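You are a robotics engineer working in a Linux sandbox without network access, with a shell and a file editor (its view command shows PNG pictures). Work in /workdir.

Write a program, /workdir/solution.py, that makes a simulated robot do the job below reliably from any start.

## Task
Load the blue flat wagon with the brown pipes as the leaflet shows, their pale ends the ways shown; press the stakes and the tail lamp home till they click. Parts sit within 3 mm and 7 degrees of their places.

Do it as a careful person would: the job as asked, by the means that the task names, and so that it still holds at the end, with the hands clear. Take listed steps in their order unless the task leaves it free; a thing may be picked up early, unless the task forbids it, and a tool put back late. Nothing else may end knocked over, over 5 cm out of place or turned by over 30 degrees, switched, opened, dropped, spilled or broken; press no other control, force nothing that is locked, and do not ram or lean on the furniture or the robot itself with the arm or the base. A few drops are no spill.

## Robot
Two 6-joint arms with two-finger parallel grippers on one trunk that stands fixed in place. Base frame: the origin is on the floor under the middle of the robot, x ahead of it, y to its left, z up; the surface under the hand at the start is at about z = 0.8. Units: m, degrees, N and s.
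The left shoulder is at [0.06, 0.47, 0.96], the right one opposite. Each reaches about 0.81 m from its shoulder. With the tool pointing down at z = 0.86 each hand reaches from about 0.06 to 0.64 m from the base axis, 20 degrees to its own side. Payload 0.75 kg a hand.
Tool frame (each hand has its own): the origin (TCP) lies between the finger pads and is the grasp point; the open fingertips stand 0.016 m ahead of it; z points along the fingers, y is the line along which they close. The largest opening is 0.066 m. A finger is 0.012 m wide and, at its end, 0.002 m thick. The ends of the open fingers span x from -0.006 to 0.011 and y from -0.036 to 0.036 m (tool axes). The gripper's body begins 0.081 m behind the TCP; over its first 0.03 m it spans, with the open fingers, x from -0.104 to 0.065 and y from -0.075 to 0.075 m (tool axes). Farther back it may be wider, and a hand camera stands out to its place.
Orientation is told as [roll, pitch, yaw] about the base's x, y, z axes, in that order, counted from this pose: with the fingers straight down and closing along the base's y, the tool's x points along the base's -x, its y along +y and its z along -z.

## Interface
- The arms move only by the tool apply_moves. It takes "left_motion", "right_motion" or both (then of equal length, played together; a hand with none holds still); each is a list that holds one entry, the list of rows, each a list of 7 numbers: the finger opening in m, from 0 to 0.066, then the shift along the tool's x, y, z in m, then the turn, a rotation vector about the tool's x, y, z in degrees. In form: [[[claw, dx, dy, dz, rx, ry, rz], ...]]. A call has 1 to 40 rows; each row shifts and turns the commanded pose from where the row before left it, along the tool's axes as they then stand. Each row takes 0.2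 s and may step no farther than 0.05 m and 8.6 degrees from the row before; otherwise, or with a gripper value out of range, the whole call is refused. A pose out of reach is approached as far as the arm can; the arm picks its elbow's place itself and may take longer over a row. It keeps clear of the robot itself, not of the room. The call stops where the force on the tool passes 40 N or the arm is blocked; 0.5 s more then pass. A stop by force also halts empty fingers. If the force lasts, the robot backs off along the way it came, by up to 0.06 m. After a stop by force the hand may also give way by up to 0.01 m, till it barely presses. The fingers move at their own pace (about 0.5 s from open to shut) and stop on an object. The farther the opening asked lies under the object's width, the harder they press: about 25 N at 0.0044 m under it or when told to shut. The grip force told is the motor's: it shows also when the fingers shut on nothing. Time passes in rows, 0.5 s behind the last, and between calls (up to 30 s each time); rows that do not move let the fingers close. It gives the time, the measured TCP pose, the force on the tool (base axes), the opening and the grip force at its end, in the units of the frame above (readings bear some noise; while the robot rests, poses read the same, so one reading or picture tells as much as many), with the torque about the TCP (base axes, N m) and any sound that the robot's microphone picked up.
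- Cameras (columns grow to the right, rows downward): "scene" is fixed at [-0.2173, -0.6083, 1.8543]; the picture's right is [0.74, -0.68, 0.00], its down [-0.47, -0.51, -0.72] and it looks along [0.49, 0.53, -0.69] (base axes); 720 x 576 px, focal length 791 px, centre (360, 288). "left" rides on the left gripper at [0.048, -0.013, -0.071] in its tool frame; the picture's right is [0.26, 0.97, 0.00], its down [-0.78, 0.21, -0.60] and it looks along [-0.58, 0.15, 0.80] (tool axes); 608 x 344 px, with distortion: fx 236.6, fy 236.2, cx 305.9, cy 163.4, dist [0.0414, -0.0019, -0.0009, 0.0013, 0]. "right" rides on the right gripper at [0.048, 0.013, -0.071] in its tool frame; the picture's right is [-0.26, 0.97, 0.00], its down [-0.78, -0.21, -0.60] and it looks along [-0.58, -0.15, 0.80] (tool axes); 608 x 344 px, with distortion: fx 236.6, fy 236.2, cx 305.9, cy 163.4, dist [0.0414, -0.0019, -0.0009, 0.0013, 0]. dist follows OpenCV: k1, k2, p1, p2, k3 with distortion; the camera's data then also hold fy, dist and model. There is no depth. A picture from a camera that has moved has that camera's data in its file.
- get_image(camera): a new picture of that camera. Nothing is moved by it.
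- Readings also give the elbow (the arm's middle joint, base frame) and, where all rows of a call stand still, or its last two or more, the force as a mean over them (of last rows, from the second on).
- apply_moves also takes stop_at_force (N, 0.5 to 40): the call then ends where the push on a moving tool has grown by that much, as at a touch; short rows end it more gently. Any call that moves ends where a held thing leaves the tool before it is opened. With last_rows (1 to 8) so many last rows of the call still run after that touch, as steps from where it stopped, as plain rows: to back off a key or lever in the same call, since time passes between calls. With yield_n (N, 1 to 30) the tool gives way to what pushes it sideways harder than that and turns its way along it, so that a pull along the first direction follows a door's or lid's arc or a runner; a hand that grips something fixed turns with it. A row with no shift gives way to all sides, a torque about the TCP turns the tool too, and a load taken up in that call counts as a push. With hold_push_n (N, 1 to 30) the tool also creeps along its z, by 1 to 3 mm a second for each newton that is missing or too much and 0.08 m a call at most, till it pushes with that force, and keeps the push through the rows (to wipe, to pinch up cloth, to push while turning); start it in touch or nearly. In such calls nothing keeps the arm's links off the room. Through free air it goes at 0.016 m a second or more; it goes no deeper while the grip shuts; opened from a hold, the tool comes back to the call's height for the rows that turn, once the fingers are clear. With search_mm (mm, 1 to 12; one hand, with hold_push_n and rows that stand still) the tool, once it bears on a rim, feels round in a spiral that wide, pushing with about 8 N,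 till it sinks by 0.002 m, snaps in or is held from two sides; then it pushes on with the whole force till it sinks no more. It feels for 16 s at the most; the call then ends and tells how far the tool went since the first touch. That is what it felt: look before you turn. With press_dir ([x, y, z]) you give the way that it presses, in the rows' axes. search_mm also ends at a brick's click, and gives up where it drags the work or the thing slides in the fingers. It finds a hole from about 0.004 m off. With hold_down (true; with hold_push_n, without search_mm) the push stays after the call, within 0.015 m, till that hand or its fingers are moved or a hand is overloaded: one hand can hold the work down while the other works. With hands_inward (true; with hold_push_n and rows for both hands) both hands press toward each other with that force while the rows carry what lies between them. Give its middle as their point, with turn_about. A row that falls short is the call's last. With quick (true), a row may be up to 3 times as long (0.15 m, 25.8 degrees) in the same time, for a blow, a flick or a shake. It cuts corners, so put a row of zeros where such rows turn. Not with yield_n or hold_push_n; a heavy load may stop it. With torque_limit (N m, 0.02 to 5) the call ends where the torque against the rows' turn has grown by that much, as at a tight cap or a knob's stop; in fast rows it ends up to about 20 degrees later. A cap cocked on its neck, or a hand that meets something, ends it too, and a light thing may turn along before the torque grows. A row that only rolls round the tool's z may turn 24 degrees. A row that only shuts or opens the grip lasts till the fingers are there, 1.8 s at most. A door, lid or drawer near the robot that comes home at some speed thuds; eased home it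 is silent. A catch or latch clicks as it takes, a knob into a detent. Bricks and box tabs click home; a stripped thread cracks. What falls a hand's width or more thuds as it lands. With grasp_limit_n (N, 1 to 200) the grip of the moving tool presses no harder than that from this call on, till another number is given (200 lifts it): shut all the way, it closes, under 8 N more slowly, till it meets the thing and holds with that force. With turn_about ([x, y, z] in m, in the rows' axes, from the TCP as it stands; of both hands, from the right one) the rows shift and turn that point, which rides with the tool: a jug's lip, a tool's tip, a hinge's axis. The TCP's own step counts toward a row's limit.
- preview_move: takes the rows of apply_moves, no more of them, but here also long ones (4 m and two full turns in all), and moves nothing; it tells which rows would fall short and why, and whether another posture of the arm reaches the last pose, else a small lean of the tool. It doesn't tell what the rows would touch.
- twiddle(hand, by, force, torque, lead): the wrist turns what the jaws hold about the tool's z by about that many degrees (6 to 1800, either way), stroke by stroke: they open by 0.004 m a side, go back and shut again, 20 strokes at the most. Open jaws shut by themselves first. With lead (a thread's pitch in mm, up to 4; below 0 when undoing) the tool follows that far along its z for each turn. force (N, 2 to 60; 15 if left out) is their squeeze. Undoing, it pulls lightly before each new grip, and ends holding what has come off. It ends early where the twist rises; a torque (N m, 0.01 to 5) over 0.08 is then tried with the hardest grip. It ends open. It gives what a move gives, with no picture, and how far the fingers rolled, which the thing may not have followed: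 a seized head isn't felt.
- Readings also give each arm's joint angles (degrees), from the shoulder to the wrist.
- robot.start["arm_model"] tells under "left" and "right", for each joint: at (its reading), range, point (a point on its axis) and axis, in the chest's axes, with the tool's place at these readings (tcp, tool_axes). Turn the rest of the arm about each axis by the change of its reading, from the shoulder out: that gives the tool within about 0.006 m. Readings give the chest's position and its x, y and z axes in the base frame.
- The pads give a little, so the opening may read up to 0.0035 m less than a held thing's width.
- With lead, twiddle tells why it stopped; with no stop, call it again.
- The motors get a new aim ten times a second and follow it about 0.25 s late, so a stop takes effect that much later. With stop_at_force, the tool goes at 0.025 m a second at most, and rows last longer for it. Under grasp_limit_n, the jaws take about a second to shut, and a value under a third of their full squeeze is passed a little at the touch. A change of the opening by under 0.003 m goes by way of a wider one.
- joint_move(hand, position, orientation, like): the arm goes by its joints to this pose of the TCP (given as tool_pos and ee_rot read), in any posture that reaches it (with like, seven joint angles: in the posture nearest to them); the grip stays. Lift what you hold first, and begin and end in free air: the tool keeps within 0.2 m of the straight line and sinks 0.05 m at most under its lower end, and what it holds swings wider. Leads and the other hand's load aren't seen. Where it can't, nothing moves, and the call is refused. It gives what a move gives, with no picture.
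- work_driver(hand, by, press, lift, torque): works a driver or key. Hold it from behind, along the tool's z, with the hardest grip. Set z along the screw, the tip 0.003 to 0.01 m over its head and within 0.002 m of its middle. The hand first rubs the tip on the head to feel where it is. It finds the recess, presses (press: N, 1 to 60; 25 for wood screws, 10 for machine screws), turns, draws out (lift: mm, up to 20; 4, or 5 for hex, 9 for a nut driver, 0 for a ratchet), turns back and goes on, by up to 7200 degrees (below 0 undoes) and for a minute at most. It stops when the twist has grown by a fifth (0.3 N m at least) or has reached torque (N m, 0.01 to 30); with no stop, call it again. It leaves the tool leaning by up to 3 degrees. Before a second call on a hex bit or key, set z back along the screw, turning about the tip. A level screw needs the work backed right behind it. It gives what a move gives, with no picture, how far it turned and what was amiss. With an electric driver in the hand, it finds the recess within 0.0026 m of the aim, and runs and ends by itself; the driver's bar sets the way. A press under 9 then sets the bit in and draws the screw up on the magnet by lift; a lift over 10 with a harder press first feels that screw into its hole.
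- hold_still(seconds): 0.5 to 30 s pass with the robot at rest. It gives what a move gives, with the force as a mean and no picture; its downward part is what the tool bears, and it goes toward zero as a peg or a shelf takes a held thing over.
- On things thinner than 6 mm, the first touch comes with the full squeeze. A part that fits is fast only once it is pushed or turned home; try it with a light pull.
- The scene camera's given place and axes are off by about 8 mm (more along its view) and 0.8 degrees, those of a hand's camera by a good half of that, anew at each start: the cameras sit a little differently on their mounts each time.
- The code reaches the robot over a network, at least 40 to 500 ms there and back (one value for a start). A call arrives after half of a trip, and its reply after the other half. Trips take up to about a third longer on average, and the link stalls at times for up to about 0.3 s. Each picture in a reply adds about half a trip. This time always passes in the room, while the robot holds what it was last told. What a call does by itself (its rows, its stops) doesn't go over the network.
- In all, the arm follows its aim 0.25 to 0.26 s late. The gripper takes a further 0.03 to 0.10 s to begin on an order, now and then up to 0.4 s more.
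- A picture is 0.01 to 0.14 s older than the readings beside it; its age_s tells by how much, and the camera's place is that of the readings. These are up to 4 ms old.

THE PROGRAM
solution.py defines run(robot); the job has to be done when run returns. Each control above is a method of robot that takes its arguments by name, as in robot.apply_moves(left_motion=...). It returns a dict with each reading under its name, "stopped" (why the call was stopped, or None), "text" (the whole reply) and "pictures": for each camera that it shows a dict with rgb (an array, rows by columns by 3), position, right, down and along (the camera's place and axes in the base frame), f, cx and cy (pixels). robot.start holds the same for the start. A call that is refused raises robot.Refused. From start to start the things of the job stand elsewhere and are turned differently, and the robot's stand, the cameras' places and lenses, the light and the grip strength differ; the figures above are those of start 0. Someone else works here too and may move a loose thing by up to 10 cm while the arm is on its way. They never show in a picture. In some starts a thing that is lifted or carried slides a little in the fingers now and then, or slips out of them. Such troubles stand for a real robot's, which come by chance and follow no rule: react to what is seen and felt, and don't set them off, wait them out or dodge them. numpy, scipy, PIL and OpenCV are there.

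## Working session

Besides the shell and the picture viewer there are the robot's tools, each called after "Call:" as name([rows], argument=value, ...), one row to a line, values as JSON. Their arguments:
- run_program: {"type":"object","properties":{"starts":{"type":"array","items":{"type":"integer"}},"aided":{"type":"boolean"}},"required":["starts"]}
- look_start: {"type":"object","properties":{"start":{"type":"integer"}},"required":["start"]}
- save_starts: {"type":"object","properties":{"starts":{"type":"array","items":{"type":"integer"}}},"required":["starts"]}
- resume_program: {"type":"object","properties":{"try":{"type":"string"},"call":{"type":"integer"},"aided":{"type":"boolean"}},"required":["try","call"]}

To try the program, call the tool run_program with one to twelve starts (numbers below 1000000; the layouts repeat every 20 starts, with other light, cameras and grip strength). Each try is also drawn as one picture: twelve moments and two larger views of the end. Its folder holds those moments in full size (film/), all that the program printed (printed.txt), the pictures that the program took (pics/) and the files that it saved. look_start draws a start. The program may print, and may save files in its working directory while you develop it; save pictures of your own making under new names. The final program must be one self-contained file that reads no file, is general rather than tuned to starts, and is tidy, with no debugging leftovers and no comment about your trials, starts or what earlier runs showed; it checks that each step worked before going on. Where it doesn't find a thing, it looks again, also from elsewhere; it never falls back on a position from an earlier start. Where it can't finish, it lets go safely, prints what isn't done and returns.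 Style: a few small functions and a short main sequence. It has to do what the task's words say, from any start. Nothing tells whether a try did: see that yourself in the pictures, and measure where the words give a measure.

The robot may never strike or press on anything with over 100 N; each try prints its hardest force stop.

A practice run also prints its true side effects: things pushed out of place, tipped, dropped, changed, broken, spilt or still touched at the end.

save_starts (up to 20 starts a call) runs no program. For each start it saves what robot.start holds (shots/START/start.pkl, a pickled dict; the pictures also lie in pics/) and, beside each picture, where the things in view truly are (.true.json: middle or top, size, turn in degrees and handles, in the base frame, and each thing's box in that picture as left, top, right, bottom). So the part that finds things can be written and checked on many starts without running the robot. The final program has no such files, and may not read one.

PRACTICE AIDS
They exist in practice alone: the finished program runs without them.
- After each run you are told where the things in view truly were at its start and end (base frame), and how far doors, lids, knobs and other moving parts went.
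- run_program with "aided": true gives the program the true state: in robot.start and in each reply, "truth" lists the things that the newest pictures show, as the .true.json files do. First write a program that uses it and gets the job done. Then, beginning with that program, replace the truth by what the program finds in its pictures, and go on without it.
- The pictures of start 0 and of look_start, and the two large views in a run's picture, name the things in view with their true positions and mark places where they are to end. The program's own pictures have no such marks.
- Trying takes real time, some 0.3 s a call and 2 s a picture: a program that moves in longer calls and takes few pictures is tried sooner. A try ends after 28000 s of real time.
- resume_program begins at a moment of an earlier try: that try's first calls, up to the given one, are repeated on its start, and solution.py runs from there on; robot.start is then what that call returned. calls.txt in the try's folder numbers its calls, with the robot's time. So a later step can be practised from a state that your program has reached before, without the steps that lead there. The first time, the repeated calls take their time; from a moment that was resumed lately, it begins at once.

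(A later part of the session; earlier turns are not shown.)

```bash
cd /workdir && cat src/e_parts.py src/f_motion.py src/g_bench.py
```

```text
# ---------------------------------------------------------------- the parts (long axis: x)

UPRIGHT = spin("y", -90)
PADS = shift(3.5, 0, 8)
ROLLS, HALF_TURN = spin("x", np.arange(0, 360, 12)), spin("z", np.array([0, 180]))
# The top of half a saddle, as x and z from its middle: hump, groove and shoulder.
SADDLE_TOP = np.array([(0, 6), (4.4, 6), (19, -3.2), (31, 5.5)])
SADDLE_SIDE, RING_TOP, RING_RADIUS, RING_HOLE = 6.9, 5.8, 7.5, 4.5


def rod(radius, start, end):
    return post(0, 0, radius, start, end).at(spin("y", 90))


def rod_outline(eye, radius, start, end, look, ends=(-1, 1), spacing=3.0):
    """The silhouette of a cylinder round the x axis."""
    facing = np.degrees(np.arctan2(eye[2], eye[1]))
    grazing = np.degrees(np.arccos(min(radius / (norm(eye[1:]) + 1e-9), 1)))
    edges = [line(start * X + radius * out, end * X + radius * out, -out, look, int((end - start) / spacing))
             for out in spin("x", facing + np.array([-grazing, grazing]))[:, :3, 1]]
    for side in ends:
        out = spin("x", np.arange(0, 360, 15))[:, :3, 1]
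        rim = (start if side < 0 else end) * X + radius * out
        on_silhouette = (((eye - rim) * out).sum(1) > 0) != (side * (eye - rim)[:, 0] > 0)
        edges.append(edge(rim, np.cross(X, out), -out - side * X, look)[on_silhouette])
    return np.vstack(edges)


def stake_outline(eye):
    return np.vstack([rod_outline(eye, 3.7, -39, 39, YELLOW, (), 2),
                      rod_outline(eye, 3.4, -39.8, 39.8, YELLOW, spacing=100)])


def pipe_outline(eye):
    out = spin("x", np.degrees(np.arctan2(eye[2], eye[1])) + np.arange(-56, 57, 8))[:, :3, 1]
    return np.vstack([rod_outline(eye, 10.45, -75, 60, BROWN, (-1,), 4),
                      rod_outline(eye, 12.6, 62, 75, WOOD, (1,)),
                      edge(62 * X + 12.6 * out, np.cross(X, out), X, PALE)])


def lamp_outline(eye):
    return np.vstack([rod_outline(eye, 6.7, -12, -5, RED, spacing=1.5),
                      rod_outline(eye, 6.7, 4, 9, RED, spacing=1.5)])


def saddle_outline(eye):
    edges = []
    for end, s in itertools.product((-1, 1), repeat=2):
        profile = SADDLE_TOP if s * eye[1] < SADDLE_SIDE else [(0, -6), (31, -6)]
        edges += [line((end * x0, SADDLE_SIDE * s, z0), (end * x1, SADDLE_SIDE * s, z1), -s * Y, WOOD,
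                       int((x1 - x0) / 2.4)) for (x0, z0), (x1, z1) in zip(profile, profile[1:])]
    for x in (-38, 38):
        rim = circle((x, 0, RING_TOP), RING_RADIUS, WOOD, 24)
        rim[((eye - rim[:, :3]) * rim[:, 6:9]).sum(1) < 0, 2] = -6
        edges += [rim[abs(rim[:, 0]) > 34], circle((x, 0, RING_TOP), RING_HOLE, np.negative(WOOD), 24)]
    return np.vstack(edges)


def rod_skin(radius, start, end):
    x, angle = combinations(np.linspace(start, end, int((end - start) / 6) + 2), np.radians(np.arange(0, 360, 36)))
    return np.c_[x, radius * np.cos(angle), radius * np.sin(angle)]


def saddle_skin():
    x, side, level = combinations(np.arange(-45, 46, 2.5), (-1, 1), (0, 0.5, 1))
    half = np.where(abs(x) < 35, SADDLE_SIDE, np.sqrt(np.maximum(RING_RADIUS ** 2 - (abs(x) - 38) ** 2, 0)))
    return np.c_[x, side * half, level * (np.interp(abs(x), *SADDLE_TOP.T) + 6) - 6]


def marks(colour, weight, xs, ys=0, zs=0):
    """Points of a part that have a colour, or with a weight below zero have not."""
    return colour, weight, np.stack(combinations(xs, ys, zs), -1)


def balls(xs, radius):
    return np.stack(combinations(xs, 0, 0, radius), -1)


def holds(places, leans, depths):
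    """Poses of a part in the tool frame, with one of its places between the pads."""
    place, lean, depth = combinations(places, leans, depths)
    return shift(3.5, 0, depth) @ spin("y", lean) @ shift(x=-place)


@dataclass(eq=False)
class Kind:
    name: str
    count: int
    width: float
    solids: list
    balls: np.ndarray
    skin: np.ndarray
    outline: object
    colours: list
    rests: list          # how it stands or lies on a level place, the usual way first
    turns: np.ndarray    # the turns that leave it as it is
    holds: np.ndarray


STAKE = Kind("stake", 4, 8, [rod(4, -40, 40)], balls(np.linspace(-36, 36, 13), 4),
             rod_skin(4, -40, 40), stake_outline,
             [marks("yellow", 1, range(-24, 37, 10)), marks("yellow", -0.5, (-10, 20), (-9, 9))],
             [shift(z=40) @ UPRIGHT, shift(z=4)], (HALF_TURN[:, None] @ ROLLS).reshape(-1, 4, 4),
             holds((0, 12, 24), np.arange(34, 147, 7), (8, 16.5)))
PIPE = Kind("pipe", 6, 21, [rod(10.5, -75, 62), rod(12.7, 62, 75)],
            np.vstack([balls(np.linspace(-66, 54, 13), 10.5), balls(65, 13)]),
            np.vstack([rod_skin(10.7, -75, 62), rod_skin(12.7, 62, 75)]), pipe_outline,
            [marks("brown", 0.8, range(-68, 58, 18), (-5, 5)), marks("brown", -0.5, (-55, -20, 20, 50), (-18, 18)),
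             marks("brown", -0.3, (-84, 71)), marks("wood", 0.2, 69, (-6, 0, 6)), marks("wood", -0.15, -82, (-6, 0, 6))],
            [shift(z=16), shift(z=11.5)], ROLLS,
            holds((-66, -58, -25, -12, 0, 12, 25, 50), np.r_[-50:51:10, 130:231:10], (8, 12)))
SADDLE = Kind("saddle", 4, 14.5, [box((-31, 31), (-7, 7), (-6, -3)), box((-9, 9), (-7, 7), (-6, 4)),
                                *[post(x, 0, 7, -6, RING_TOP) for x in (-38, 38)]],
              balls(np.linspace(-39, 39, 11), 6), saddle_skin(), saddle_outline,
              [marks("wood", 0.8, range(-28, 29, 8), (-3, 3), 1), marks("wood", 0.2, (-38, 38), (-5.5, 5.5), 1),
               marks("wood", -0.6, (-30, -10, 10, 30), (-14, 14)), marks("wood", -0.3, (-52, 52))],
              [shift(z=6)], HALF_TURN, holds(0, np.arange(120, 241, 5), (11.5, 13, 14.5)))
LAMP = Kind("lamp", 1, 14, [rod(7, -12, 9), rod(3, 9, 12)], balls((-5, 4), 7), rod_skin(7.2, -12, 9), lamp_outline,
            [marks("red", 1, (7, 9), (-3, 3), (-3, 3)), marks("red", -0.6, 8, (-13, 13), (-13, 13))],
            [shift(z=12) @ UPRIGHT, shift(z=7)], ROLLS, holds(3, np.arange(34, 147, 7), (9, 12)))
KINDS = (STAKE, PIPE, SADDLE, LAMP)
REVERSED = shift(x=-13) @ spin("z", 180)  # a pipe the other way round, its brown part in the same place


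@dataclass(eq=False)
class Part:
    kind: Kind
    pose: np.ndarray

    def solids(self):
        return [solid.at(self.pose) for solid in self.kind.solids]

    def balls(self):
        return np.c_[moved(self.pose, self.kind.balls[:, :3]), self.kind.balls[:, 3]]

    def is_on_wagon(self):
        x, y, z = self.pose[:3, 3]
        return abs(x) < 50 and abs(y) < 125 and z > DECK

    def rise(self):
        """How far it has to go straight up to come free."""
        between_stakes = self.is_on_wagon() and self.kind in (PIPE, SADDLE)
        return max(24.0, between_stakes * (STAKE_TOP + 18 - self.pose[2, 3]))

    def opening(self):
        return self.kind.width + (6 if self.is_on_wagon() or self.kind is SADDLE or self.pose[0, 3] > 80 else 9)

    def edges(self, view, solids, frame):
        """Its outline as a view shows it, in the axes of a frame, and the share that is not hidden."""
        edges = self.kind.outline((inv(self.pose) @ view.pose)[:3, 3])
        seen = view.sees(moved(self.pose, edges[:, :3]), solids + self.solids())
        edges, inside = edges[seen], inv(frame) @ self.pose
        edges[:, :3] = moved(inside, edges[:, :3])
        edges[:, 3:9] = (edges[:, 3:9].reshape(-1, 3) @ inside[:3, :3].T).reshape(-1, 6)
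        return edges, seen.mean()


def fit_part(views, part, frame, spread, solids, blurs=COARSE):
    """Fits a part whose pose is as doubtful as `spread` in the axes of `frame`."""
    inside, pose = inv(frame) @ part.pose, frame
    for schedule in (blurs, FINE):
        edges, seen = zip(*[Part(part.kind, pose @ inside).edges(view, solids, pose) for view in views])
        fit = Fit(zip(views, edges), frame, spread, schedule, pose)
        pose = fit.pose
    fit.pose, fit.seen = pose @ inside, max(seen)
    return fit


def fit_resting(views, part, spread, solids, slides=(0,)):
    """Fits a part that lies or stands free; a pipe may also lie the other way round, or farther along."""
    guesses = [part.pose]
    if part.kind is PIPE:
        guesses = [part.pose @ shift(x=x) @ turn for turn in (np.eye(4), REVERSED) for x in slides]
    fits = [fit_part(views, Part(part.kind, guess), shift(*guess[:3, 3]), spread, solids) for guess in guesses]
    note("ways", [fit.support for fit in fits]) if part.kind is PIPE else None  # DBG
    return max(fits, key=lambda fit: fit.support + 4 * (fit.pose[:3, 0] @ part.pose[:3, 0] > 0))


def likeness(maps, kind, poses):
    return sum(weight * evidence(maps, colour, moved(poses, points)).mean(-1)
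               for colour, weight, points in kind.colours)


def board_tint(views):
    """The board's colour in one camera, from its brightest and greyest pixels."""
    points = np.stack(combinations(*[np.arange(*span, 8) for span in BOARD], 0), -1)
    colour = np.vstack([sample(view.logarithm(), view.project(points[view.sees(points, WAGON + [LEAFLET])]))
                        for view in views])
    tint = -np.diff(colour[colour.sum(1) > np.median(colour.sum(1))], axis=1)
    return np.median(tint[tint.sum(1) < np.percentile(tint.sum(1), 60)], 0)


def candidates(maps, kind, ground):
    """Poses on points of the ground where the colours suit a kind of part, and a bonus for usual ones."""
    colour, _, points = kind.colours[0]
    poses, bonus = [], []
    for rest in kind.rests:
        places = ground[evidence(maps, colour, ground + moved(rest, points).mean(0) * Z) > 0.3]
        yaws = np.zeros(1) if rest[2, 0] > 0.5 else np.arange(0, 180 if kind is SADDLE else 360, 5)
        found = (shift(*places.T)[:, None] @ spin("z", yaws) @ rest).reshape(-1, 4, 4)
        for point in points[[2, -3]]:
            found = found[evidence(maps, colour, moved(found, point[None])[:, 0]) > 0.15]
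        poses.append(found)
        bonus.append(np.full(len(found), 0.15 * (rest[2, 0] > 0.5)))
    return np.concatenate(poses), np.concatenate(bonus)


def search_parts(maps, kind, count, ground, solids):
    """Up to `count` parts of a kind that stand or lie on the given ground."""
    (poses, bonus), parts = candidates(maps, kind, ground), []
    for _ in range(count + 4):
        scores = likeness(maps, kind, poses) + bonus
        poses, bonus, scores = (values[scores > 0.4] for values in (poses, bonus, scores))
        if len(parts) == count or not len(poses):
            break
        part = Part(kind, poses[scores.argmax()])
        centres = part.balls()[:, :3]
        best = sorted(maps, key=lambda colours: -colours.clearness(centres, colours.view.project(centres)).sum())
        fit = fit_resting([colours.view for colours in best[:3]], part, (4, 4, 1, 0.5, 0.5, 5),
                          solids + [solid for other in parts for solid in other.solids()], (0, -5, 5))
        note("found", kind.name, fit.pose[:3, 3], fit.pose[:3, 0], scores.max(), fit.share, fit.seen)  # DBG
        if fit.share > max(0.3, 1 - scores.max()) and fit.seen > 0.25:
            part.pose = fit.pose
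            parts.append(part)
            for colours in maps:
                colours.erase(part.balls()[:, :3], part.balls()[:, 3])
        apart = distance(poses[:, :3, 3], part.solids()) > 5
        poses, bonus = poses[apart], bonus[apart]
    return parts

# ---------------------------------------------------------------- moving among things

def clearance(arm, q, solids, opening=None):
    """The least gap between solids and the arm with what it holds."""
    centres, radii = arm.body(q, opening or max(arm.opening, arm.width))
    if arm.load:
        load = arm.load.balls()
        centres = np.concatenate([centres, moved(arm.tool(q), load[:, :3])], -2)
        radii = np.r_[radii, load[:, 3]]
    return np.minimum((distance(centres, solids, 70.0) - radii).min(-1), 28)


def between(arm, start, end, step=5.0):
    """Joint readings on the way to `end`, so close that no part of the hand skips a step."""
    tools = arm.tool(np.linspace(start, end, 6))
    change = untwist(inv(tools[:-1]) @ tools[1:])
    length = (norm(change[:, :3]) + 2.5 * norm(change[:, 3:])).sum()
    return np.linspace(start, end, int(length / step) + 2)[1:]


def straight(arm, start, end, step=4.0):
    """Joint readings that take the tool along a straight line."""
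    change = untwist(inv(start) @ end)
    count = int((norm(change[:3]) + 2 * norm(change[3:])) / step) + 1
    return arm.solve(start @ twist(np.outer(np.arange(1, count + 1) / count, change)))


def branch_out(arm, goal, is_free):
    """Grows ways from both ends, first straight up and then ever more at random, until they meet."""
    trees, chance = ([[arm.q]], [[goal]]), np.random.default_rng(0)
    for attempt in range(1200):
        own, other = trees[attempt % 2], trees[1 - attempt % 2]
        slack, wildness = min(attempt / 700, 0.6), np.clip((attempt - 8) / 30, 0, 1)
        branch = own[int(len(own) * chance.random() ** (0.6 * wildness + 1e-6))]
        step, turn = wildness * chance.normal(size=(2, 3))
        step = unit(Z + 1.5 * step) * (35 + 30 * wildness * chance.uniform(-1, 1))
        via = arm.solve(shift(*step) @ arm.tool(branch[-1]) @ twist((0, 0, 0, *(7 * turn))))
        if not np.isnan(via[0]) and is_free(branch[-1], via, slack):
            own.append(branch + [via])
            for mate in (other[-1], min(other, key=lambda way: norm(way[-1] - via))):
                if is_free(via, mate[-1], slack):
                    return (own[-1] + mate[::-1])[::-1 if attempt % 2 else 1], slack
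    raise Setback("there is no free way")


def route(arm, goal, solids, margin):
    """Joint readings on a way that keeps clear of solids, less so only near its ends."""
    ends = np.array([arm.q, goal])
    end_gaps, end_places = clearance(arm, ends, solids) - 1.5, arm.tool(ends)[:, :3, 3]

    def is_free(start, end, slack):
        path = between(arm, start, end)
        for q in (path[::-6], path):
            wanted = np.minimum(margin, (end_gaps + 0.15 * norm(arm.tool(q)[:, None, :3, 3] - end_places)).min(1))
            if (clearance(arm, q, solids) < wanted - slack * np.maximum(wanted, 3)).any():
                return False
        return True

    stops, slack = ([arm.q, goal], 0) if is_free(arm.q, goal, 0) else branch_out(arm, goal, is_free)
    legs = []
    while len(stops) > 1:
        far = next(k for k in range(len(stops) - 1, 0, -1) if k == 1 or is_free(stops[0], stops[k], slack))
        legs.append(between(arm, stops[0], stops[far]))
        stops = stops[far:]
    note("route", len(legs), slack) if slack > 0.1 else None  # DBG
    return legs


def travel(arm, goal, solids, margin=16.0):
    """Moves to joint readings, slowly where things are near."""
    if np.isnan(goal[0]):
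        raise Setback("the place is out of reach")
    rows = []
    for path in route(arm, goal, solids, margin):
        gaps, index = clearance(arm, path, solids), -1
        while index < len(path) - 1:
            ahead = gaps[max(index - 4, 0):index + 10].min()
            index += int(np.clip(min(ahead / 4, (len(path) - index) / 2, len(rows) + 2), 1, 7))
            rows.append(path[index])
    arm.follow(np.array(rows))


def viewpoints(arm, target, ranges, solids, margin=16.0):
    """Joint readings from which the camera has a point in the clear part of its picture."""
    length, heading, tilt, roll = combinations(ranges, np.arange(0, 360, 30), (4, 16, 28, 40, 52), np.arange(0, 360, 20))
    eye = arm.mount[:3, 3]
    sight = shift(*eye) @ spin("z", 15 * arm.side) @ spin("y", -20)
    tool = (shift(*target) @ spin("z", heading) @ spin("y", 180 - tilt) @ spin("z", roll)
            @ shift(z=-length) @ inv(sight))
    q = arm.solve(tool)
    usable = ~np.isnan(q[:, 0]) & (abs(q[:, 3]) < 70) & (abs(q[:, 5]) < 150) & (q[:, 4] > 20) & (q[:, 2] > 32)
    q, tilt = q[usable], tilt[usable]
    free = clearance(arm, q, solids) >= margin
    return q[free], tilt[free]


def steepest_viewpoint(arm, target, length, solids):
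    """How awkward the best view of a point from about `length` away is, and its joint readings."""
    q, tilt = viewpoints(arm, target, length, solids)
    if not len(q):
        return np.inf, np.full(6, np.nan)
    costs = tilt + 0.1 * norm(q - arm.q) + 0.1 * abs(q[:, 3])
    return costs.min(), q[costs.argmin()]


def look_at(arm, target, length, solids):
    travel(arm, steepest_viewpoint(arm, target, length, solids)[1], solids)
    return arm.look()


def rest(arm, solids):
    """Draws the arm back to its own side."""
    goal = joints(arm.side, shift(210, 70 * arm.side, 130) @ spin("y", 180))
    if norm(goal - arm.q) > 5:
        travel(arm, goal, solids)


def find_wagon(arm, other):
    """The arm's first sighting of the wagon, from where it starts or from further places."""
    views = []
    known = other.errors[:2] - other.shoulder[:2] if other.sightings else None
    for x, y, lean in ((None, None, None), (270, 100, 15), (270, 40, 25), (300, 160, 0), (250, -20, 10)):
        if x is not None:
            goal = joints(arm.side, shift(*((x, y - 130 * (arm.side + 1) / 2, 1080) - arm.shoulder)) @ spin("y", 180 - lean))
            arm.follow(between(arm, arm.q, goal, 25))
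        views.append(arm.look())
        if len(views) < 2 or not arm.find_fingers(views):
            continue
        for view in views[::-1]:
            arm.locate(view)
            fit = search_wagon(view, (500, 100), 250) if known is None else search_wagon(view, -known, 70)
            if fit:
                arm.errors[:2] -= fit.pose[:2, 3]
                seen = inv(view.pose) @ fit.pose
                arm.locate(view)
                fit.pose = view.pose @ seen
                arm.calibrate(view, fit)
                return views
    raise Setback(f"the {arm.name} camera does not find the wagon")


def calibrate(arm, views, solids, count):
    """Looks at the wagon from postures as unlike as can be; returns the pictures."""
    for number in range(count):
        ranges = (300,) if number == 0 else (220, 280) if number < 3 else (150, 200, 260)
        q, tilt = viewpoints(arm, (0, -15, DECK), ranges, solids, 27 if number < 3 else 20)
        if not len(q):
            continue
        used = np.array([sighting[0] for sighting in arm.sightings])
        novelty = norm((q[:, None] - used) * (3, 1.5, 1, 1, 1, 0.6)).min(1)
        choice = np.argmax(np.minimum(novelty, 25 + 20 * number) - 0.8 * tilt - 0.1 * norm(q - arm.q))
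        travel(arm, q[choice], solids, 20)
        view = arm.look()
        views.append(view)
        fit = search_wagon(view, (0, 0), 36) if number < 3 else fit_wagon(view, WAGON, (5, 5, 5, 2, 2, 2))
        if fit:
            fit = fit_wagon(view, WAGON + [LEAFLET], (20, 20, 20, 5, 5, 5), fit.pose, FINE)
            note("wagon", untwist(fit.pose), fit.support, fit.share)  # DBG
            if fit.support > 60 and fit.share > 0.35:
                arm.calibrate(view, fit)
    return views



# ---------------------------------------------------------------- knowing where the parts are

LOOKOUTS = [(-125, -70), (-125, 60), (-135, 200), (-135, 340), (80, 30), (80, -80), (-115, -226), (25, -226)]
FURTHER_LOOKOUTS = [(-140, 470), (-70, -130), (90, -180), (-60, 150), (70, 110), (-50, -300), (70, -290)]
UNSEEN_PARTS = box((-200, 110), (-320, 560), (0, 82))


class Bench:
    """The two arms, and the parts as far as they are known."""

    def __init__(self, robot):
        self.left, self.right = self.arms = Arm(robot, "left"), Arm(robot, "right")
        self.loose, self.loaded, self.clutter = [], [], []

    def missing(self, kind):
        held = [arm.load for arm in self.arms if arm.load]
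        return kind.count - sum(part.kind is kind for part in self.loose + self.loaded + held)

    def solids(self, without=None):
        parts = [part for part in self.loose + self.loaded if part is not without]
        return FIXTURES + WAGON + [solid for part in parts for solid in part.solids()]

    def make_room(self, arm=None, further_solids=()):
        """Draws back all arms but one."""
        for other in self.arms:
            if other is not arm:
                rest(other, self.solids() + list(further_solids))

    def look_at(self, spots, length):
        """Colour maps of spots on the board, each from the arm on its side."""
        maps = []
        for x, y in sorted(spots, key=lambda spot: spot[1] < -150):
            arm = self.right if y < -150 else self.left
            self.make_room(arm)
            with contextlib.suppress(Setback):
                view = look_at(arm, (x, y, 0), length, self.solids() + [UNSEEN_PARTS])
                maps.append(ColourMap(view, arm.tint, self.solids()))
        return maps

    def search(self, maps):
        """Adds the missing parts that the pictures show."""
        ground = np.stack(combinations(np.arange(-186, 150, 3), np.arange(-330, 560, 3), 0), -1)
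        ground = ground[distance(ground + 5 * Z, FIXTURES + WAGON) > 0]
        for colours, part in itertools.product(maps, self.loose + self.loaded):
            colours.erase(part.balls()[:, :3], part.balls()[:, 3])
        for kind in filter(self.missing, KINDS if maps else ()):
            self.loose += search_parts(maps, kind, self.missing(kind), ground, self.solids())

    def find_missing(self, near):
        """Looks for missing parts, first around a point, then all over the board and from closer by."""
        spots, maps = sorted(LOOKOUTS + FURTHER_LOOKOUTS, key=lambda spot: norm(spot - near[:2])), []
        for length, some in itertools.product((230, 175), (spots[:4], spots[4:9], spots[9:])):
            if any(map(self.missing, KINDS)):
                maps += self.look_at(some, length)
                self.search(maps)

    def get_bearings(self):
        """Each arm finds the wagon, learns its own errors and looks over its side of the board."""
        for arm in self.arms:
            arm.take_command()
        maps = []
        for arm, other, count in ((self.left, self.right, 8), (self.right, self.left, 6)):
            rest(other, self.solids() + [UNSEEN_PARTS] if other.sightings else [])
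            views = calibrate(arm, find_wagon(arm, other), self.solids() + [UNSEEN_PARTS], count)
            for view in views:
                arm.locate(view)
            arm.tint = board_tint(views)
            maps += [ColourMap(view, arm.tint, self.solids()) for view in views]
            maps += self.look_at([spot for spot in LOOKOUTS if (spot[1] < -150) == (arm is self.right)], 230)
        self.search(maps)
        self.find_missing(np.array((-130, 400)))
```

```bash
cd /workdir && cat src/c_arm.py src/d_scene.py; cat dev/lg.sh dev/k1.py dev/g4.py
```

```text
# ---------------------------------------------------------------- the arms

UPPER_ARM, FOREARM, HAND = np.array([59.55, 0, 300]), 300.0, 199.7
JOINT_LOW = np.array([-170, -95, 24, -170, 7, -172])
JOINT_HIGH = np.array([80, 68, 148, 170, 122, 172])
WIDE_OPEN = 66.0
# A finger's section by its z in the tool frame: z, its two ends in x, its inner and outer face.
FINGER = np.array([(-62, -24, 32, 4, 24), (-30, -17, 22, 4, 19.5), (-12, -11, 14.5, 2.5, 14.1),
                   (16, -1.1, 8.4, 0, 2.3)])


def links(side, q):
    """The poses of elbow, wrist and tool, from the shoulder."""
    q = np.moveaxis(q, -1, 0)
    elbow = spin("z", side * q[0]) @ spin("y", q[1]) @ shift(*UPPER_ARM) @ spin("y", q[2] - 90)
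    wrist = elbow @ shift(x=FOREARM) @ spin("x", side * q[3]) @ spin("y", q[4])
    return elbow, wrist, wrist @ spin("x", side * q[5]) @ spin("y", 90) @ shift(z=HAND)


def joints(side, tool):
    """The joint angles that come nearest to a tool pose given from the shoulder."""
    x, y, z = np.moveaxis(tool[..., :3, 3] - HAND * tool[..., :3, 2], -1, 0)
    span, upper = np.sqrt(x * x + y * y + z * z), norm(UPPER_ARM)
    crank, heading = np.degrees(np.arctan2(UPPER_ARM[0], UPPER_ARM[2])), np.degrees(np.arctan2(y, x))
    lift = np.arccos(np.clip((upper ** 2 + span ** 2 - FOREARM ** 2) / (2 * upper * span), -1, 1))
    bend = np.arccos(np.clip((span ** 2 - upper ** 2 - FOREARM ** 2) / (2 * upper * FOREARM), -1, 1))
    lean, bend = np.degrees(np.arctan2(np.hypot(x, y), z) - lift) - crank, np.degrees(bend) + crank
    m = spin("y", 90 - lean - bend) @ spin("z", -heading) @ tool @ spin("y", -90)
    wrist = np.degrees([side * np.arctan2(m[..., 1, 0], -m[..., 2, 0]),
                        np.arccos(np.clip(m[..., 0, 0], -1, 1)),
                        side * np.arctan2(m[..., 0, 1], m[..., 0, 2])])
    return np.stack([side * heading, lean, bend, *wrist], -1)


def finger_section(z):
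    return [np.interp(z, FINGER[:, 0], column) for column in FINGER.T[1:]]


def finger_outline(width):
    edges = []
    for s in (-1, 1):
        y = s * width / 2
        edges += [line((8.42, y + s * 2.3, 16), (14.15, y + s * 14.11, -12), -X, DARK, 24),
                  line((7.5, y, 16), (0, y, 16), s * Y, DARK, 10),
                  line((-1.12, y, 16), (-15.45, y + s * 3.77, -25), X, DARK, 30)]
    return np.vstack(edges)


def hand_balls(side):
    """Balls that fill the shut hand: x, y, z, radius, and which way each goes as the hand opens."""
    balls = []
    for z in (15, 13, 10.5, 7, 2, -4, -11, -19, -28, -38, -49, -60):
        low, high, inner, outer = finger_section(z)
        r = (outer - inner) / 2
        for x in np.linspace(low + 0.8 * r, high - 0.8 * r, 3):
            balls += [(x, s * (inner + r), z, r, s) for s in (-1, 1)]
    balls += [(x, y, -92, 22, 0) for x in (-12, 16) for y in np.linspace(-60, 60, 6)]
    balls += [(55, 13 * side, -77, 17, 0), (45, 13 * side, -100, 20, 0)]
    balls += [(x, 0, z, 28, 0) for x in (-82, -55) for z in (-108, -128)]
    balls += [(0, 0, z, 39, 0) for z in (-130, -160, -190)]
    return np.array(balls)


class Joints:
    """Learns how far each joint rests from its aim, by its load and the way it last moved."""

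    def __init__(self):
        self.gain = np.array([(0, 0, 0.33, 0), (2.6, 0, 0.35, 1.1), (3.4, 0, 0.4, 1.1),
                              (6, 0, 0.25, 2), (6, 0, 0.25, 2), (0, 0, 0.3, 0)])
        self.doubt = np.array([np.diag(np.square([s, 0.2, 0.12, s / 2])) for s in (0, 1, 1, 6, 6, 0)])

    @staticmethod
    def terms(side, q, way):
        elbow, wrist, tool = links(side, q[..., None, :] + np.vstack([np.zeros(6), 0.01 * np.eye(6)]))
        height = 0.3 * elbow[..., 2, 3] + 0.4 * wrist[..., 2, 3] + 0.3 * tool[..., 2, 3]
        load = np.degrees(height[..., :1] - height[..., 1:]) / 10
        return np.stack([load, np.ones_like(load), -way + 0 * load, -way * abs(load)], -1)

    def lag(self, side, q, way):
        return (self.terms(side, q, way) * self.gain).sum(-1)

    def learn(self, side, q, way, lag):
        for j, terms in enumerate(self.terms(side, q, way)):
            doubt = self.doubt[j] + np.diag(np.square([0, 0.02, 0.015, 0]))
            gain = doubt @ terms / (terms @ doubt @ terms + 0.2 ** 2)
            if way[j]:
                self.gain[j] += gain * np.clip(lag[j] - terms @ self.gain[j], -1, 1)
                self.doubt[j] = doubt - np.outer(gain, terms @ doubt)


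class Arm:
    """One arm with its camera, and what it has learnt about its own errors."""

    def __init__(self, robot, name):
        self.robot, self.name, self.side = robot, name, -1 if name == "left" else 1
        start = robot.start
        self.shoulder = np.round(1000 * np.array(start["chest position"])) + (60, -470 * self.side, 0)
        self.aim, self.opening, self.has_clicked = None, WIDE_OPEN, False
        self.read(start)
        self.soft, self.balls, self.sightings = Joints(), hand_balls(self.side), []
        self.given_mount = inv(links(self.side, self.q)[2]) @ self.told_camera(start["pictures"][name])
        self.mount = self.given_mount
        # The shoulder's place, the offsets of the joints and a small twist of the hand.
        self.errors = np.r_[self.shoulder - (0, 0, BOARD_HEIGHT), np.zeros(12)]
        # What it holds, posed in the tool frame: as last seen, and as it is expected to sit.
        self.load, self.hold = None, None
        self.failed_holds = []
        self.tint, self.last_view = None, None

    def read(self, reply):
        turn = Rotation.from_euler("xyz", reply[self.name + "_ee_rot"], degrees=True).as_matrix()
        tool = shift(*(1000 * np.array(reply[self.name + "_tool_pos"]) - self.shoulder))
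        tool[:3, :3] = turn * (-1, 1, -1)
        self.q = joints(self.side, tool)
        self.width, self.posture = 1000 * reply[self.name + "_width"], reply[self.name + "_joint angles"]
        self.has_clicked |= any(sound in str(reply.get("heard")) for sound in ("snap", "click"))
        self.force, self.reply = np.array(reply[self.name + "_contact_force"]), reply  # DBG

    def told_camera(self, picture):
        pose = shift(*(1000 * np.array(picture["position"]) - self.shoulder))
        axes = np.array([picture["right"], picture["down"], picture["along"]]).T
        pose[:3, :3] = Rotation.from_matrix(axes).as_matrix()
        return pose

    def tool(self, q=None, errors=None):
        q, errors = self.q if q is None else q, self.errors if errors is None else errors
        return shift(*errors[:3]) @ links(self.side, q + errors[3:9])[2] @ twist(errors[9:])

    def solve(self, tool, reserve=0.0):
        """The joint readings that put the tool at a pose; NaN where the arm cannot."""
        q = joints(self.side, shift(*-self.errors[:3]) @ tool @ inv(twist(self.errors[9:])))
        q = q - self.errors[3:9]
        return np.where(((q > JOINT_LOW + reserve) & (q < JOINT_HIGH - reserve)).all(-1, keepdims=True), q, np.nan)

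    def body(self, q, opening):
        """Centres and radii of balls that fill hand and arm."""
        elbow, wrist, _ = links(self.side, q + self.errors[3:9])
        hand = moved(self.tool(q), self.balls[:, :3] + np.multiply.outer(opening / 2, self.balls[:, 4:] * Y))
        forearm = moved(elbow, np.outer(np.linspace(0, FOREARM, 7), X))
        upper = elbow[..., None, :3, 3] * np.linspace(0.3, 0.85, 4)[:, None]
        limbs = np.concatenate([forearm, upper], -2) + self.errors[:3]
        return np.concatenate([hand, limbs], -2), np.r_[self.balls[:, 3], np.full(11, 42)]

    def take_command(self):
        """Gives the arm an aim that is known exactly, where it stands."""
        self.aim = self.q - self.soft.lag(self.side, self.q, 0)
        pose = links(self.side, self.aim)[2]
        turn = Rotation.from_matrix(pose[:3, :3] * (-1, 1, -1)).as_euler("xyz", degrees=True)
        self.read(self.robot.joint_move(hand=self.name, orientation=turn.tolist(), like=list(self.posture),
                                        position=((pose[:3, 3] + self.shoulder) / 1000).tolist()))

    def send(self, aims):
        """Plays joint aims as rows."""
        poses = links(self.side, np.vstack([self.aim, aims]))[2]
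        rows = []
        for step in untwist(inv(poses[:-1]) @ poses[1:]):
            count = int(max(norm(step[:3]) / 49, norm(step[3:]) / 8.5)) + 1
            parts = twist(np.outer(np.arange(count + 1) / count, step))
            rows += [[self.opening / 1000, *(row[:3] / 1000), *row[3:]]
                     for row in untwist(inv(parts[:-1]) @ parts[1:])]
        for first in range(0, len(rows), 40):
            motion = {self.name + "_motion": [np.array(rows[first:first + 40]).tolist()]}
            reply = self.robot.apply_moves(**motion)
            self.read(reply)
            if reply["stopped"]:
                self.take_command()
                raise Setback(f"the {self.name} arm was stopped ({reply['stopped']})")
        self.aim = aims[-1]

    def grip(self, opening):
        if opening != self.opening:
            self.opening = opening
            self.send(np.array([self.aim] * 3))

    def follow(self, path, touching=False):
        """Moves along joint readings, one a row, aiming past the joints' sag and friction."""
        if np.isnan(path).any():
            raise Setback("the place is out of reach")
        ways, last, way = [], self.q, np.zeros(6)
        for q in path:
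            moving = abs(q - last) > 0.03
            way, last = np.where(moving, np.sign(q - last), way), np.where(moving, q, last)
            ways.append(way)
        self.send(path - self.soft.lag(self.side, path, np.array(ways)))
        note("follow", self.name, path[-1], way, self.q, self.aim, self.force, self.reply[self.name + "_ft_torque"], touching, None)  # DBG
        if not touching:
            astray = abs(self.q - path[-1]).max()
            self.soft.learn(self.side, self.q, way, self.q - self.aim)
            if astray > 3:
                note("astray", self.name, self.q - path[-1], self.force)  # DBG
                self.take_command()
            if astray > 7:
                raise Setback(f"the {self.name} arm did not get where it was sent")

    def look(self):
        picture = self.robot.get_image(camera=self.name)["pictures"][self.name]
        view = View(picture, joints(self.side, self.told_camera(picture) @ inv(self.given_mount)), self.width)
        self.locate(view)
        self.last_view = view
        note("view", self.name, view)  # DBG
        return view

    def locate(self, view, fingers=(-1, 1)):
        """Gives a picture its pose and masks the fingers in it."""
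        view.pose = self.mount
        view.free[:] = 0
        view.free[3:-3, 3:-3] = 1
        for s in fingers:
            for levels in ((16, -12), (-12, -30), (-30, -45)):
                corners = [(x, s * (view.width / 2 + y), z) for z in levels for section in [finger_section(z)]
                           for x in section[:2] for y in section[2:]]
                hull = cv2.convexHull(np.clip(view.project(np.array(corners)), -3e3, 3e3).astype(np.int32))
                cv2.fillConvexPoly(view.free, hull, 0)
                cv2.polylines(view.free, [hull], True, 0, 6)
        view.pose = self.tool(view.q) @ self.mount

    def find_fingers(self, views):
        """Finds how the camera sits on the hand from the fingers, which stay dark in all pictures."""
        mean = np.mean([view.rgb for view in views], 0).astype(np.float32)
        view = View({**views[0].lens, "rgb": np.minimum(mean, 130) + 25}, None, WIDE_OPEN)
        view.pose = self.given_mount
        edges = finger_outline(WIDE_OPEN)
        light = cv2.GaussianBlur(np.minimum(mean.max(2), 110), (0, 0), 1)
        places = np.stack(combinations(*[np.arange(-20, 20.1, step) for step in (1, 1, 2)]), -1)
        pixels, inward = view.project(edges[::2, :3] + places[:, None]), trace(view, edges[::2], np.eye(4))[3]
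        contrast = (sample(light, pixels - 3 * inward) - sample(light, pixels + 3 * inward)).mean(1)
        fit = max((Fit([(view, edges)], shift(*place), (5, 5, 5, 0.4, 0.4, 0.4))
                   for place in places[np.argsort(-contrast)[:8]]), key=lambda fit: fit.share)
        note("fingers", self.name, untwist(fit.pose), fit.share)  # DBG
        self.mount = inv(fit.pose) @ self.given_mount
        note("mount", self.name, self.mount)  # DBG
        return fit.share > 0.62

    def calibrate(self, view, fit):
        """Adds a sighting of the wagon and fits the arm's errors to all sightings."""
        floor = np.diag(np.square([0.25, 0.25, 0.25, 0.1, 0.1, 0.1]))
        whiten = np.linalg.cholesky(np.linalg.inv(fit.covariance + floor)).T
        self.sightings.append((view.q, inv(view.pose) @ fit.pose, whiten))
        q, wagon, whiten = map(np.array, zip(*self.sightings))
        usual = np.r_[self.errors[:2], self.shoulder[2] - BOARD_HEIGHT, np.zeros(12)]
        spread = np.r_[100, 100, 6, np.full(6, 2.5), np.full(3, 2.0), np.full(3, 0.5)]

        def misfit(errors):
            return np.einsum("nij,nj->ni", whiten, untwist(self.tool(q, errors) @ self.mount @ wagon))

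        for round_ in range(6):
            now = misfit(self.errors)
            weight = 1 / np.sqrt(1 + (round_ > 1) * np.square(now).sum(1, keepdims=True) / 25)
            slopes = [(weight * (misfit(self.errors + 0.01 * e) - now)).ravel() * 100 for e in np.eye(15)]
            system = np.vstack([np.transpose(slopes), np.diag(1 / spread)])
            wanted = np.r_[-(weight * now).ravel(), (usual - self.errors) / spread]
            self.errors = self.errors + np.linalg.lstsq(system, wanted, rcond=None)[0]
        self.locate(view)
        note("calibrated", self.name, self.errors, norm(now))  # DBG


# ---------------------------------------------------------------- the wagon and its surroundings

BOARD_HEIGHT = 814.0
DECK, SOCKET_TOP, STAKE_TOP = 51.4, 63.0, 132.0
SOCKETS = [(-38, -42), (38, -42), (38, 42), (-38, 42)]
PIN = (0, -99)
BOARD = ((-188, 99), (-314, 560))
CRADLES = [(-162 + 47 * number, -224) for number in range(6)]
LEAFLET = Solid(shift(-19, 342, 128) @ spin("y", 30) @ shift(x=2), (4, 213, 151))
WAGON = [box((-44.5, 44.5), (-111, 111), (36, DECK)), box((-36, 36), (-124, 124), (0, 46)),
         *[post(x, y, 7, DECK, SOCKET_TOP) for x, y in SOCKETS],
         *[box((-32, 32), (y - 6, y + 6), (DECK, 57)) for y in (-42, 42)],
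         *[box((-7, 7), (y - 6, y + 6), (DECK, 63)) for y in (-42, 42)],
         post(*PIN, 2, DECK, 63)]
GROUND = [box((-230, 900), (-900, 900), (-100, 0)),
          *[box((x - 13, x + 13), (y + d - 4, y + d + 4), (0, 10)) for x, y in CRADLES for d in (-42, 42)]]
FIXTURES = [*GROUND, LEAFLET, box((10, 130), (135, 550), (0, 160)),
            *[box((s * 44, s * 57), (-21, 21), (0, 48)) for s in (-1, 1)],
            *[box((-34, 34), (s * 124, s * 134), (0, 52)) for s in (-1, 1)],
            post(121, -231, 9, 0, 205), box((110, 130), (-300, -215), (170, 205)),
            box((100, 128), (-240, -162), (0, 6)), box((108, 138), (-222, -156), (0, 66)),
            box((-115, 5), (-480, -338), (0, 75)),
            box((160, 230), (-110, 150), (0, 110))]


def wagon_outline():
    edges = [circle((*PIN, 52.2), 8, RED)]
    for s in (-1, 1):
        for low, high in ((-105, -55), (-30, 30), (55, 105)):
            edges += [line((s * 41.4, low, DECK), (s * 41.4, high, DECK), s * X, BLUE, 12),
                      line((s * 44.5, low, DECK), (s * 44.5, high, DECK), -s * X, BLUE, 12)]
        edges += [line((-40, s * 108, DECK), (40, s * 108, DECK), s * Y, BLUE, 18),
                  line((-40, s * 111, DECK), (40, s * 111, DECK), -s * Y, BLUE, 18)]
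    for x, y in SOCKETS:
        edges += [circle((x, y, SOCKET_TOP), 4.2, DARK), circle((x, y, SOCKET_TOP), 7.5, BLUE)]
    edges += [line((-40, y, DECK), (40, y, DECK), Y, SEAM, 12) for y in range(-100, 101, 10)
              if abs(y) != 40]
    return np.vstack(edges)


WAGON_OUTLINE = wagon_outline()


def fit_wagon(view, solids, spread, guess=np.eye(4), blurs=COARSE, stakes=()):
    points = moved(guess, WAGON_OUTLINE[:, :3])
    steep = unit(view.pose[:3, 3] - points)[:, 2] > 0.25
    edges = [WAGON_OUTLINE[steep & view.sees(points, [solid.at(guess) for solid in solids])]]
    edges += [stake.edges(view, solids, np.eye(4))[0] for stake in stakes]
    return Fit([(view, np.vstack(edges))], guess, spread, blurs)


def search_wagon(view, centre, reach):
    """Fits the wagon, which may be anywhere within `reach` of a point."""
    colour = view.logarithm()
    colour -= np.median(colour[view.free > 0], 0)
    lit = view.free * (view.rgb.max(2) > 35)
    blue = cv2.GaussianBlur(np.clip((colour[..., 2] - colour[..., 0] - 0.15) / 0.3, 0, 1) * lit, (0, 0), 1.5)
    red = cv2.GaussianBlur(np.clip((colour[..., 0] - colour[..., 1] - 0.4) / 0.3, 0, 1) * lit, (0, 0), 1.5)
    frame = [(x, y, 59) for x in range(-40, 41, 10) for y in (-42, 42)]
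    frame += [(x, y, DECK) for x in (-43, 43) for y in range(-100, 101, 25)]
    frame += [(x, y, DECK) for x in (-30, 0, 30) for y in (-110, 110)]
    planks = [(x, y, DECK) for x in (-25, 0, 25) for y in (-90, -65, -20, 0, 20, 65, 90)]
    span = np.arange(-reach, reach + 1, 6)
    x, y, z, yaw = combinations(centre[0] + span, centre[1] + span, (-20, 0, 20), np.arange(-12, 13, 4))
    poses = shift(x, y, z) @ spin("z", yaw)
    poses = poses[sample(blue, view.project(moved(poses, np.array(frame[6:12])))).mean(1) > 0.15]
    if not len(poses):
        return None
    score = sum(weight * sample(image, view.project(moved(poses, np.array(points))), cv2.BORDER_CONSTANT).mean(1)
                for image, points, weight in ((blue, frame, 1), (blue, planks, -1), (red, [(*PIN, 53)], 0.15)))
    fits = []
    for guess in poses[np.argsort(-score)[:6]]:
        for tilt in ((0, 0), (5, 0), (-5, 0), (0, 5), (0, -5)):
            fit = fit_wagon(view, (), (20, 20, 20, 5, 5, 5), guess @ shift(z=DECK) @ twist((0, 0, 0, *tilt, 0)) @ shift(z=-DECK))
            fits.append(fit_wagon(view, (), (20, 20, 20, 5, 5, 5), fit.pose, FINE))
    best = max(fits, key=lambda fit: fit.support * fit.share)
    note("search", untwist(best.pose), best.support, best.share, score.max())  # DBG
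    return best if best.support > 60 and best.share > 0.35 else None


#!/bin/bash
# lg.sh run [from] [to]: compact log
awk -v a=${2:-0} -v b=${3:-99999} '$1>=a && $1<=b' /workdir/runs/$1/log.txt | grep -Ev "${X:- (view|wagon|calibrated|search|fingers|settled|lifted) }" | sed -E "s/apply_moves \{'heard': '([a-z ]*)'\}.*/\1/; s/([0-9]\.[0-9])0\b/\1/g; s/\.0\b//g; s/\b0\././g; s/ None//; s/^([0-9]+) [0-9]+ /\1 /" | cut -c1-${W:-150}
# kinematic dry run on true layouts (no vision, no physics)
import sys; sys.path.insert(0,'/workdir/tools'); sys.path.insert(0,'/workdir/dev')
import dv; from d2 import *
G=dv.__dict__; L=[]; S={}
def nt(k,*a):
    if k=='plan': L.append('%s%s %s %.0f s%.0f'%(a[0][:2],'' if a[3] else '~',a[1][0],a[2],a[4][0]))
    if k=='CAST': L.append('CAST %s %.0f (%.0f,%.0f)>(%.0f,%.0f)'%(a[0][0],a[1],*(a[2]+38*a[3])[:2],*a[4][:2]))
    if k=='ring': S['ring']=a[2]
    if k=='inspect' and a[0]=='right': L.append('R')
    if k=='route' and a[1]>0.25: L.append('slack%.1f'%a[1])
    if k=='SETBACK': L.append('!!'+a[0])
G['note']=nt
def follow(self,path,touching=False):
    if np.isnan(path).any(): raise Setback('the place is out of reach')
    self.q=path[-1]; S['t']+=0.5+0.2*len(path); self.has_clicked=touching
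def grip(self,o): self.opening=o; self.width=o or S['kind'].width; S['t']+=1.1
def look(self):
    v=View(S['start']['pictures'][self.name],self.q,self.width); self.locate(v); self.last_view=v; v.number=0; S['n']+=1; return v
Arm.follow,Arm.grip,Arm.look,Arm.force=follow,grip,look,0
class F: pass
def fp(views,part,*a):
    f=F(); f.pose,f.share,f.seen=part.pose,1,1; S['kind']=part.kind; f.support=-abs(part.pose[1,3]) if part.is_on_wagon() else -min([99]+[norm(part.pose[:3,3]-p) for p in [S.get('tg',0)]])
    if views[0] is not S.get('v'):
        S['v']=views[0]; sn=part.edges(views[0],a[2],np.eye(4))[1]
        if sn<0.3: L.append('(seen %.2f)'%sn)
    return f
insp=G['inspect']
def ins(b,a,t): S['tg']=t.pose[:3,3]; return insp(b,a,t)
G['inspect']=ins
G['fit_part']=fp; G['see_load']=lambda arm,view,solids: Part(arm.load.kind,arm.tool()@arm.load.pose); G['see_wagon']=lambda *a: np.eye(4)
G['check_spot']=lambda *a: None; G['print']=lambda *a: None
Bench.find_missing=lambda self,near: None
def setup(s):
    L.clear(); S.update(t=0,n=0,start=Stub(s).start)
    b=Bench(Stub(s))
    for a in b.arms: a.errors[:3]=a.shoulder-origin(s); a.look()
    b.loose=[Part(KN[n],true_pose(n,c,y)) for n,c,y,t in true_parts(s)]
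    if not any(p.kind is LAMP for p in b.loose): b.loose.append(Part(LAMP,shift(-134,350,12)@UPRIGHT))
    if s%20==16 and b.missing(SADDLE): b.loose.append(Part(SADDLE,shift(-128,-125,6)))
    return b
def dry(s,edit=None,upto=99):
    b=setup(s); t0=time.time()
    if edit: edit(b)
    steps=leaflet()
    try:
        b.make_room(); clear_away(b,steps); L.append('//')
        for h in steps[:upto]: bring_home(b,h)
        b.make_room()
    except Setback as e: L.append('END '+str(e))
    import builtins; builtins.print(s,'%.0fs sim%.0f n%d'%(time.time()-t0,S['t'],S['n']),'|'.join(L)[:int(os.environ.get('W',330))],flush=True)
if __name__=='__main__':
    for s in map(int,sys.argv[1:]): dry(s,upto=int(os.environ.get('UPTO',99)))
from k1 import *
import builtins; P=builtins.print
def nt2(k,*a):
    if k=='pinch' and a[1]<999: L.append('%s %.1f d%.1f %s o%.0f'%(a[0][0],a[1],a[2],np.round(a[3]).astype(int),a[4]))
G['note']=nt2
for s in map(int,sys.argv[1:]):
    b=setup(s)
    for p in b.loose:
        if p.kind is not STAKE and least_effort(b,p,b.solids(p))>AWKWARD:
            for rep in range(int(os.environ.get('REP',1))):
                L.clear(); t0=time.time(); mv=[m for a in b.arms for m in dig_out(b,a,p)]; m=min(mv,key=lambda m:m.cost)
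                t=p.pose@inv(m.hold); q=m.arm.solve(np.array([t,t@shift(z=-15),t@shift(z=-32),shift(z=24)@t])); c,r=m.arm.body(q,m.opening); g=(distance(c,b.solids(p)[1:],60.)-r).min(0); j=g.argmin()
                P(s,p.kind.name[:3],p.pose[:2,3].round(),' | '.join(L),'=> %s %.1f gap %.1f%s'%(m.arm.name[0],m.cost,g[j],'F' if j<72 else 'R' if j<84 else 'C' if j<86 else 'M' if j<90 else 'A'),q[0].round().astype(int)[[2,4]],'%.0fs'%(time.time()-t0))
```

```bash
cd /workdir && cp -r src old/src_025 && cat src/a_geometry.py | sed -n 1,122p; cat src/x_dev.py src/y_dig.py; cat tools/ed.py
```

```text
"""Loads the pipe wagon as its leaflet shows.

Lengths are in mm and angles in degrees. Poses are 4x4 matrices in the wagon's frame: the origin
is on the loading board under the wagon's middle, y runs along the wagon away from its lamp pin,
z is up. Each arm finds its own place and joint errors in that frame by looking at the wagon.
"""
import contextlib
import copy
import itertools
from dataclasses import dataclass

import cv2
import numpy as np
from scipy.ndimage import gaussian_filter1d
from scipy.spatial.transform import Rotation


class Setback(Exception):
    """A step did not work out."""


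def report(setback):
    print(f"Setback: {setback}.")
    note("SETBACK", str(setback))  # DBG


# ---------------------------------------------------------------- poses and solids

X, Y, Z = np.eye(3)


def shift(x=0.0, y=0.0, z=0.0):
    place = np.stack(np.broadcast_arrays(x, y, z), -1)
    pose = np.tile(np.eye(4), place.shape[:-1] + (1, 1))
    pose[..., :3, 3] = place
    return pose


def spin(axis, angle):
    angle = np.radians(angle)
    i, j = {"x": (1, 2), "y": (2, 0), "z": (0, 1)}[axis]
    pose = np.tile(np.eye(4), np.shape(angle) + (1, 1))
    pose[..., i, i] = pose[..., j, j] = np.cos(angle)
    pose[..., j, i], pose[..., i, j] = np.sin(angle), -np.sin(angle)
    return pose


def twist(step):
    """The pose for a shift followed by a rotation vector."""
    step = np.array(step, float)
    pose = shift(step[..., 0], step[..., 1], step[..., 2])
    pose[..., :3, :3] = Rotation.from_rotvec(step[..., 3:], degrees=True).as_matrix()
    return pose


def untwist(pose):
    turn = Rotation.from_matrix(pose[..., :3, :3].copy()).as_rotvec(degrees=True)
    return np.concatenate([pose[..., :3, 3], turn], -1)


def inv(pose):
    return np.linalg.inv(pose)


def norm(vector):
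    return np.linalg.norm(vector, axis=-1)


def unit(vector):
    return vector / (norm(vector)[..., None] + 1e-12)


def moved(pose, points):
    return points @ np.swapaxes(pose[..., :3, :3], -1, -2) + pose[..., None, :3, 3]


def combinations(*values):
    """One flat array for each argument; together they run through all combinations."""
    return [grid.ravel().astype(float) for grid in np.meshgrid(*values, indexing="ij")]


class Solid:
    """A box, or a cylinder about its z axis."""

    def __init__(self, pose, half, is_round=False):
        self.pose, self.half, self.is_round = pose, np.array(half, float), is_round
        self.extent = np.abs(pose[:3, :3]) @ self.half

    def at(self, pose):
        return Solid(pose @ self.pose, self.half, self.is_round)

    def distance(self, points):
        local = np.abs((points - self.pose[:3, 3]) @ self.pose[:3, :3])
        if self.is_round:
            over = np.stack([norm(local[..., :2]), local[..., 2]], -1) - self.half[1:]
        else:
            over = local - self.half
        return norm(np.maximum(over, 0)) + np.minimum(over.max(-1), 0)


def box(*spans):
    spans = np.array(spans, float)
    return Solid(shift(*spans.mean(1)), np.abs(spans[:, 1] - spans[:, 0]) / 2)


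def post(x, y, radius, low, high):
    return Solid(shift(x, y, (low + high) / 2), [radius, radius, (high - low) / 2], True)


def distance(points, solids, limit=40.0):
    """How far each point is from the nearest solid, up to a limit."""
    flat = points.reshape(-1, 3)
    result = np.full(len(flat), limit)
    x, y, z = np.ascontiguousarray(flat.T)
    for solid in solids:
        (cx, cy, cz), (rx, ry, rz) = solid.pose[:3, 3], solid.extent + limit
        near = np.flatnonzero((abs(z - cz) < rz) & (abs(y - cy) < ry) & (abs(x - cx) < rx))
        if len(near):
            result[near] = np.minimum(result[near], solid.distance(flat[near]))
    return result.reshape(points.shape[:-1])


# ---------------------------------------------------------------- development only
import pickle, time, traceback
NOTES = []
LOGFILE = None
CURRENT = {}
def fmt(x):
    if isinstance(x, (np.ndarray, list, tuple)) and np.asarray(x).dtype != object and np.asarray(x).dtype.kind in 'fi':
        return '[' + ' '.join('%.2f' % v for v in np.ravel(x)) + ']'
    return '%.2f' % x if isinstance(x, (float, np.floating)) else str(x)
def note(kind, *a):
    global LOGFILE
    if LOGFILE is None: LOGFILE = open('log.txt', 'w'); CURRENT['pkl'] = open('notes.pkl', 'wb')
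    rb = CURRENT.get('robot')
    if kind == 'view':
        v = a[1]; v.number = rb.n
        rec = (kind, a[0], dict(rgb=v.rgb, q=v.q, width=v.width, pose=v.pose, n=rb.n, truth=rb.truth, **v.lens)); a = (a[0], v.pose[:3, 3], v.pose[:3, 2])
    else: rec = (kind, *a)
    try: pickle.dump(rec, CURRENT['pkl']); CURRENT['pkl'].flush()
    except Exception: pass
    if kind not in ('mount', 'overlay') and (kind != 'follow' or a[-1]):
        LOGFILE.write('%d %.0f %s %s\n' % (rb.n if rb else 0, rb.t if rb else 0, kind, ' '.join(fmt(x) for x in a))); LOGFILE.flush()
class Spy:
    def __init__(self, robot):
        self.robot, self.start, self.Refused, self.n, self.t, self.truth = robot, robot.start, robot.Refused, 0, 0, robot.start.get('truth')
        CURRENT['robot'] = self
    def __getattr__(self, name):
        def call(**k):
            r = getattr(self.robot, name)(**k); self.n += 1; self.t = r.get('time', self.t); self.truth = r.get('truth', self.truth)
            odd = {key: v for key, v in r.items() if not key.startswith(('left', 'right', 'chest')) and key not in ('text', 'pictures', 'truth', 'time') and v}
            if odd: note('reply', name, odd, [l for l in r['text'].split('\n') if not l.startswith(('left_', 'right_', 'chest', 'time', 'left joints', 'right joints'))])
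            return r
        return call

def run(robot):
    robot = Spy(robot)
    bench, steps = Bench(robot), leaflet()
    bench.get_bearings()
    clear_away(bench, steps)
    bench.make_room()
    print(round(robot.t), robot.n, round(time.process_time()))
def sub(f,a,b):
    s=open('/workdir/src/'+f).read(); assert s.count(a)==1,(f,a[:60],s.count(a)); open('/workdir/src/'+f,'w').write(s.replace(a,b))
def cut(f,a,b,new):
    """replace from the start of a up to (not including) b"""
    s=open('/workdir/src/'+f).read(); assert s.count(a)==1,(f,a,s.count(a)); i=s.index(a); j=s.index(b,i+1) if b else len(s); open('/workdir/src/'+f,'w').write(s[:i]+new+s[j:])
```

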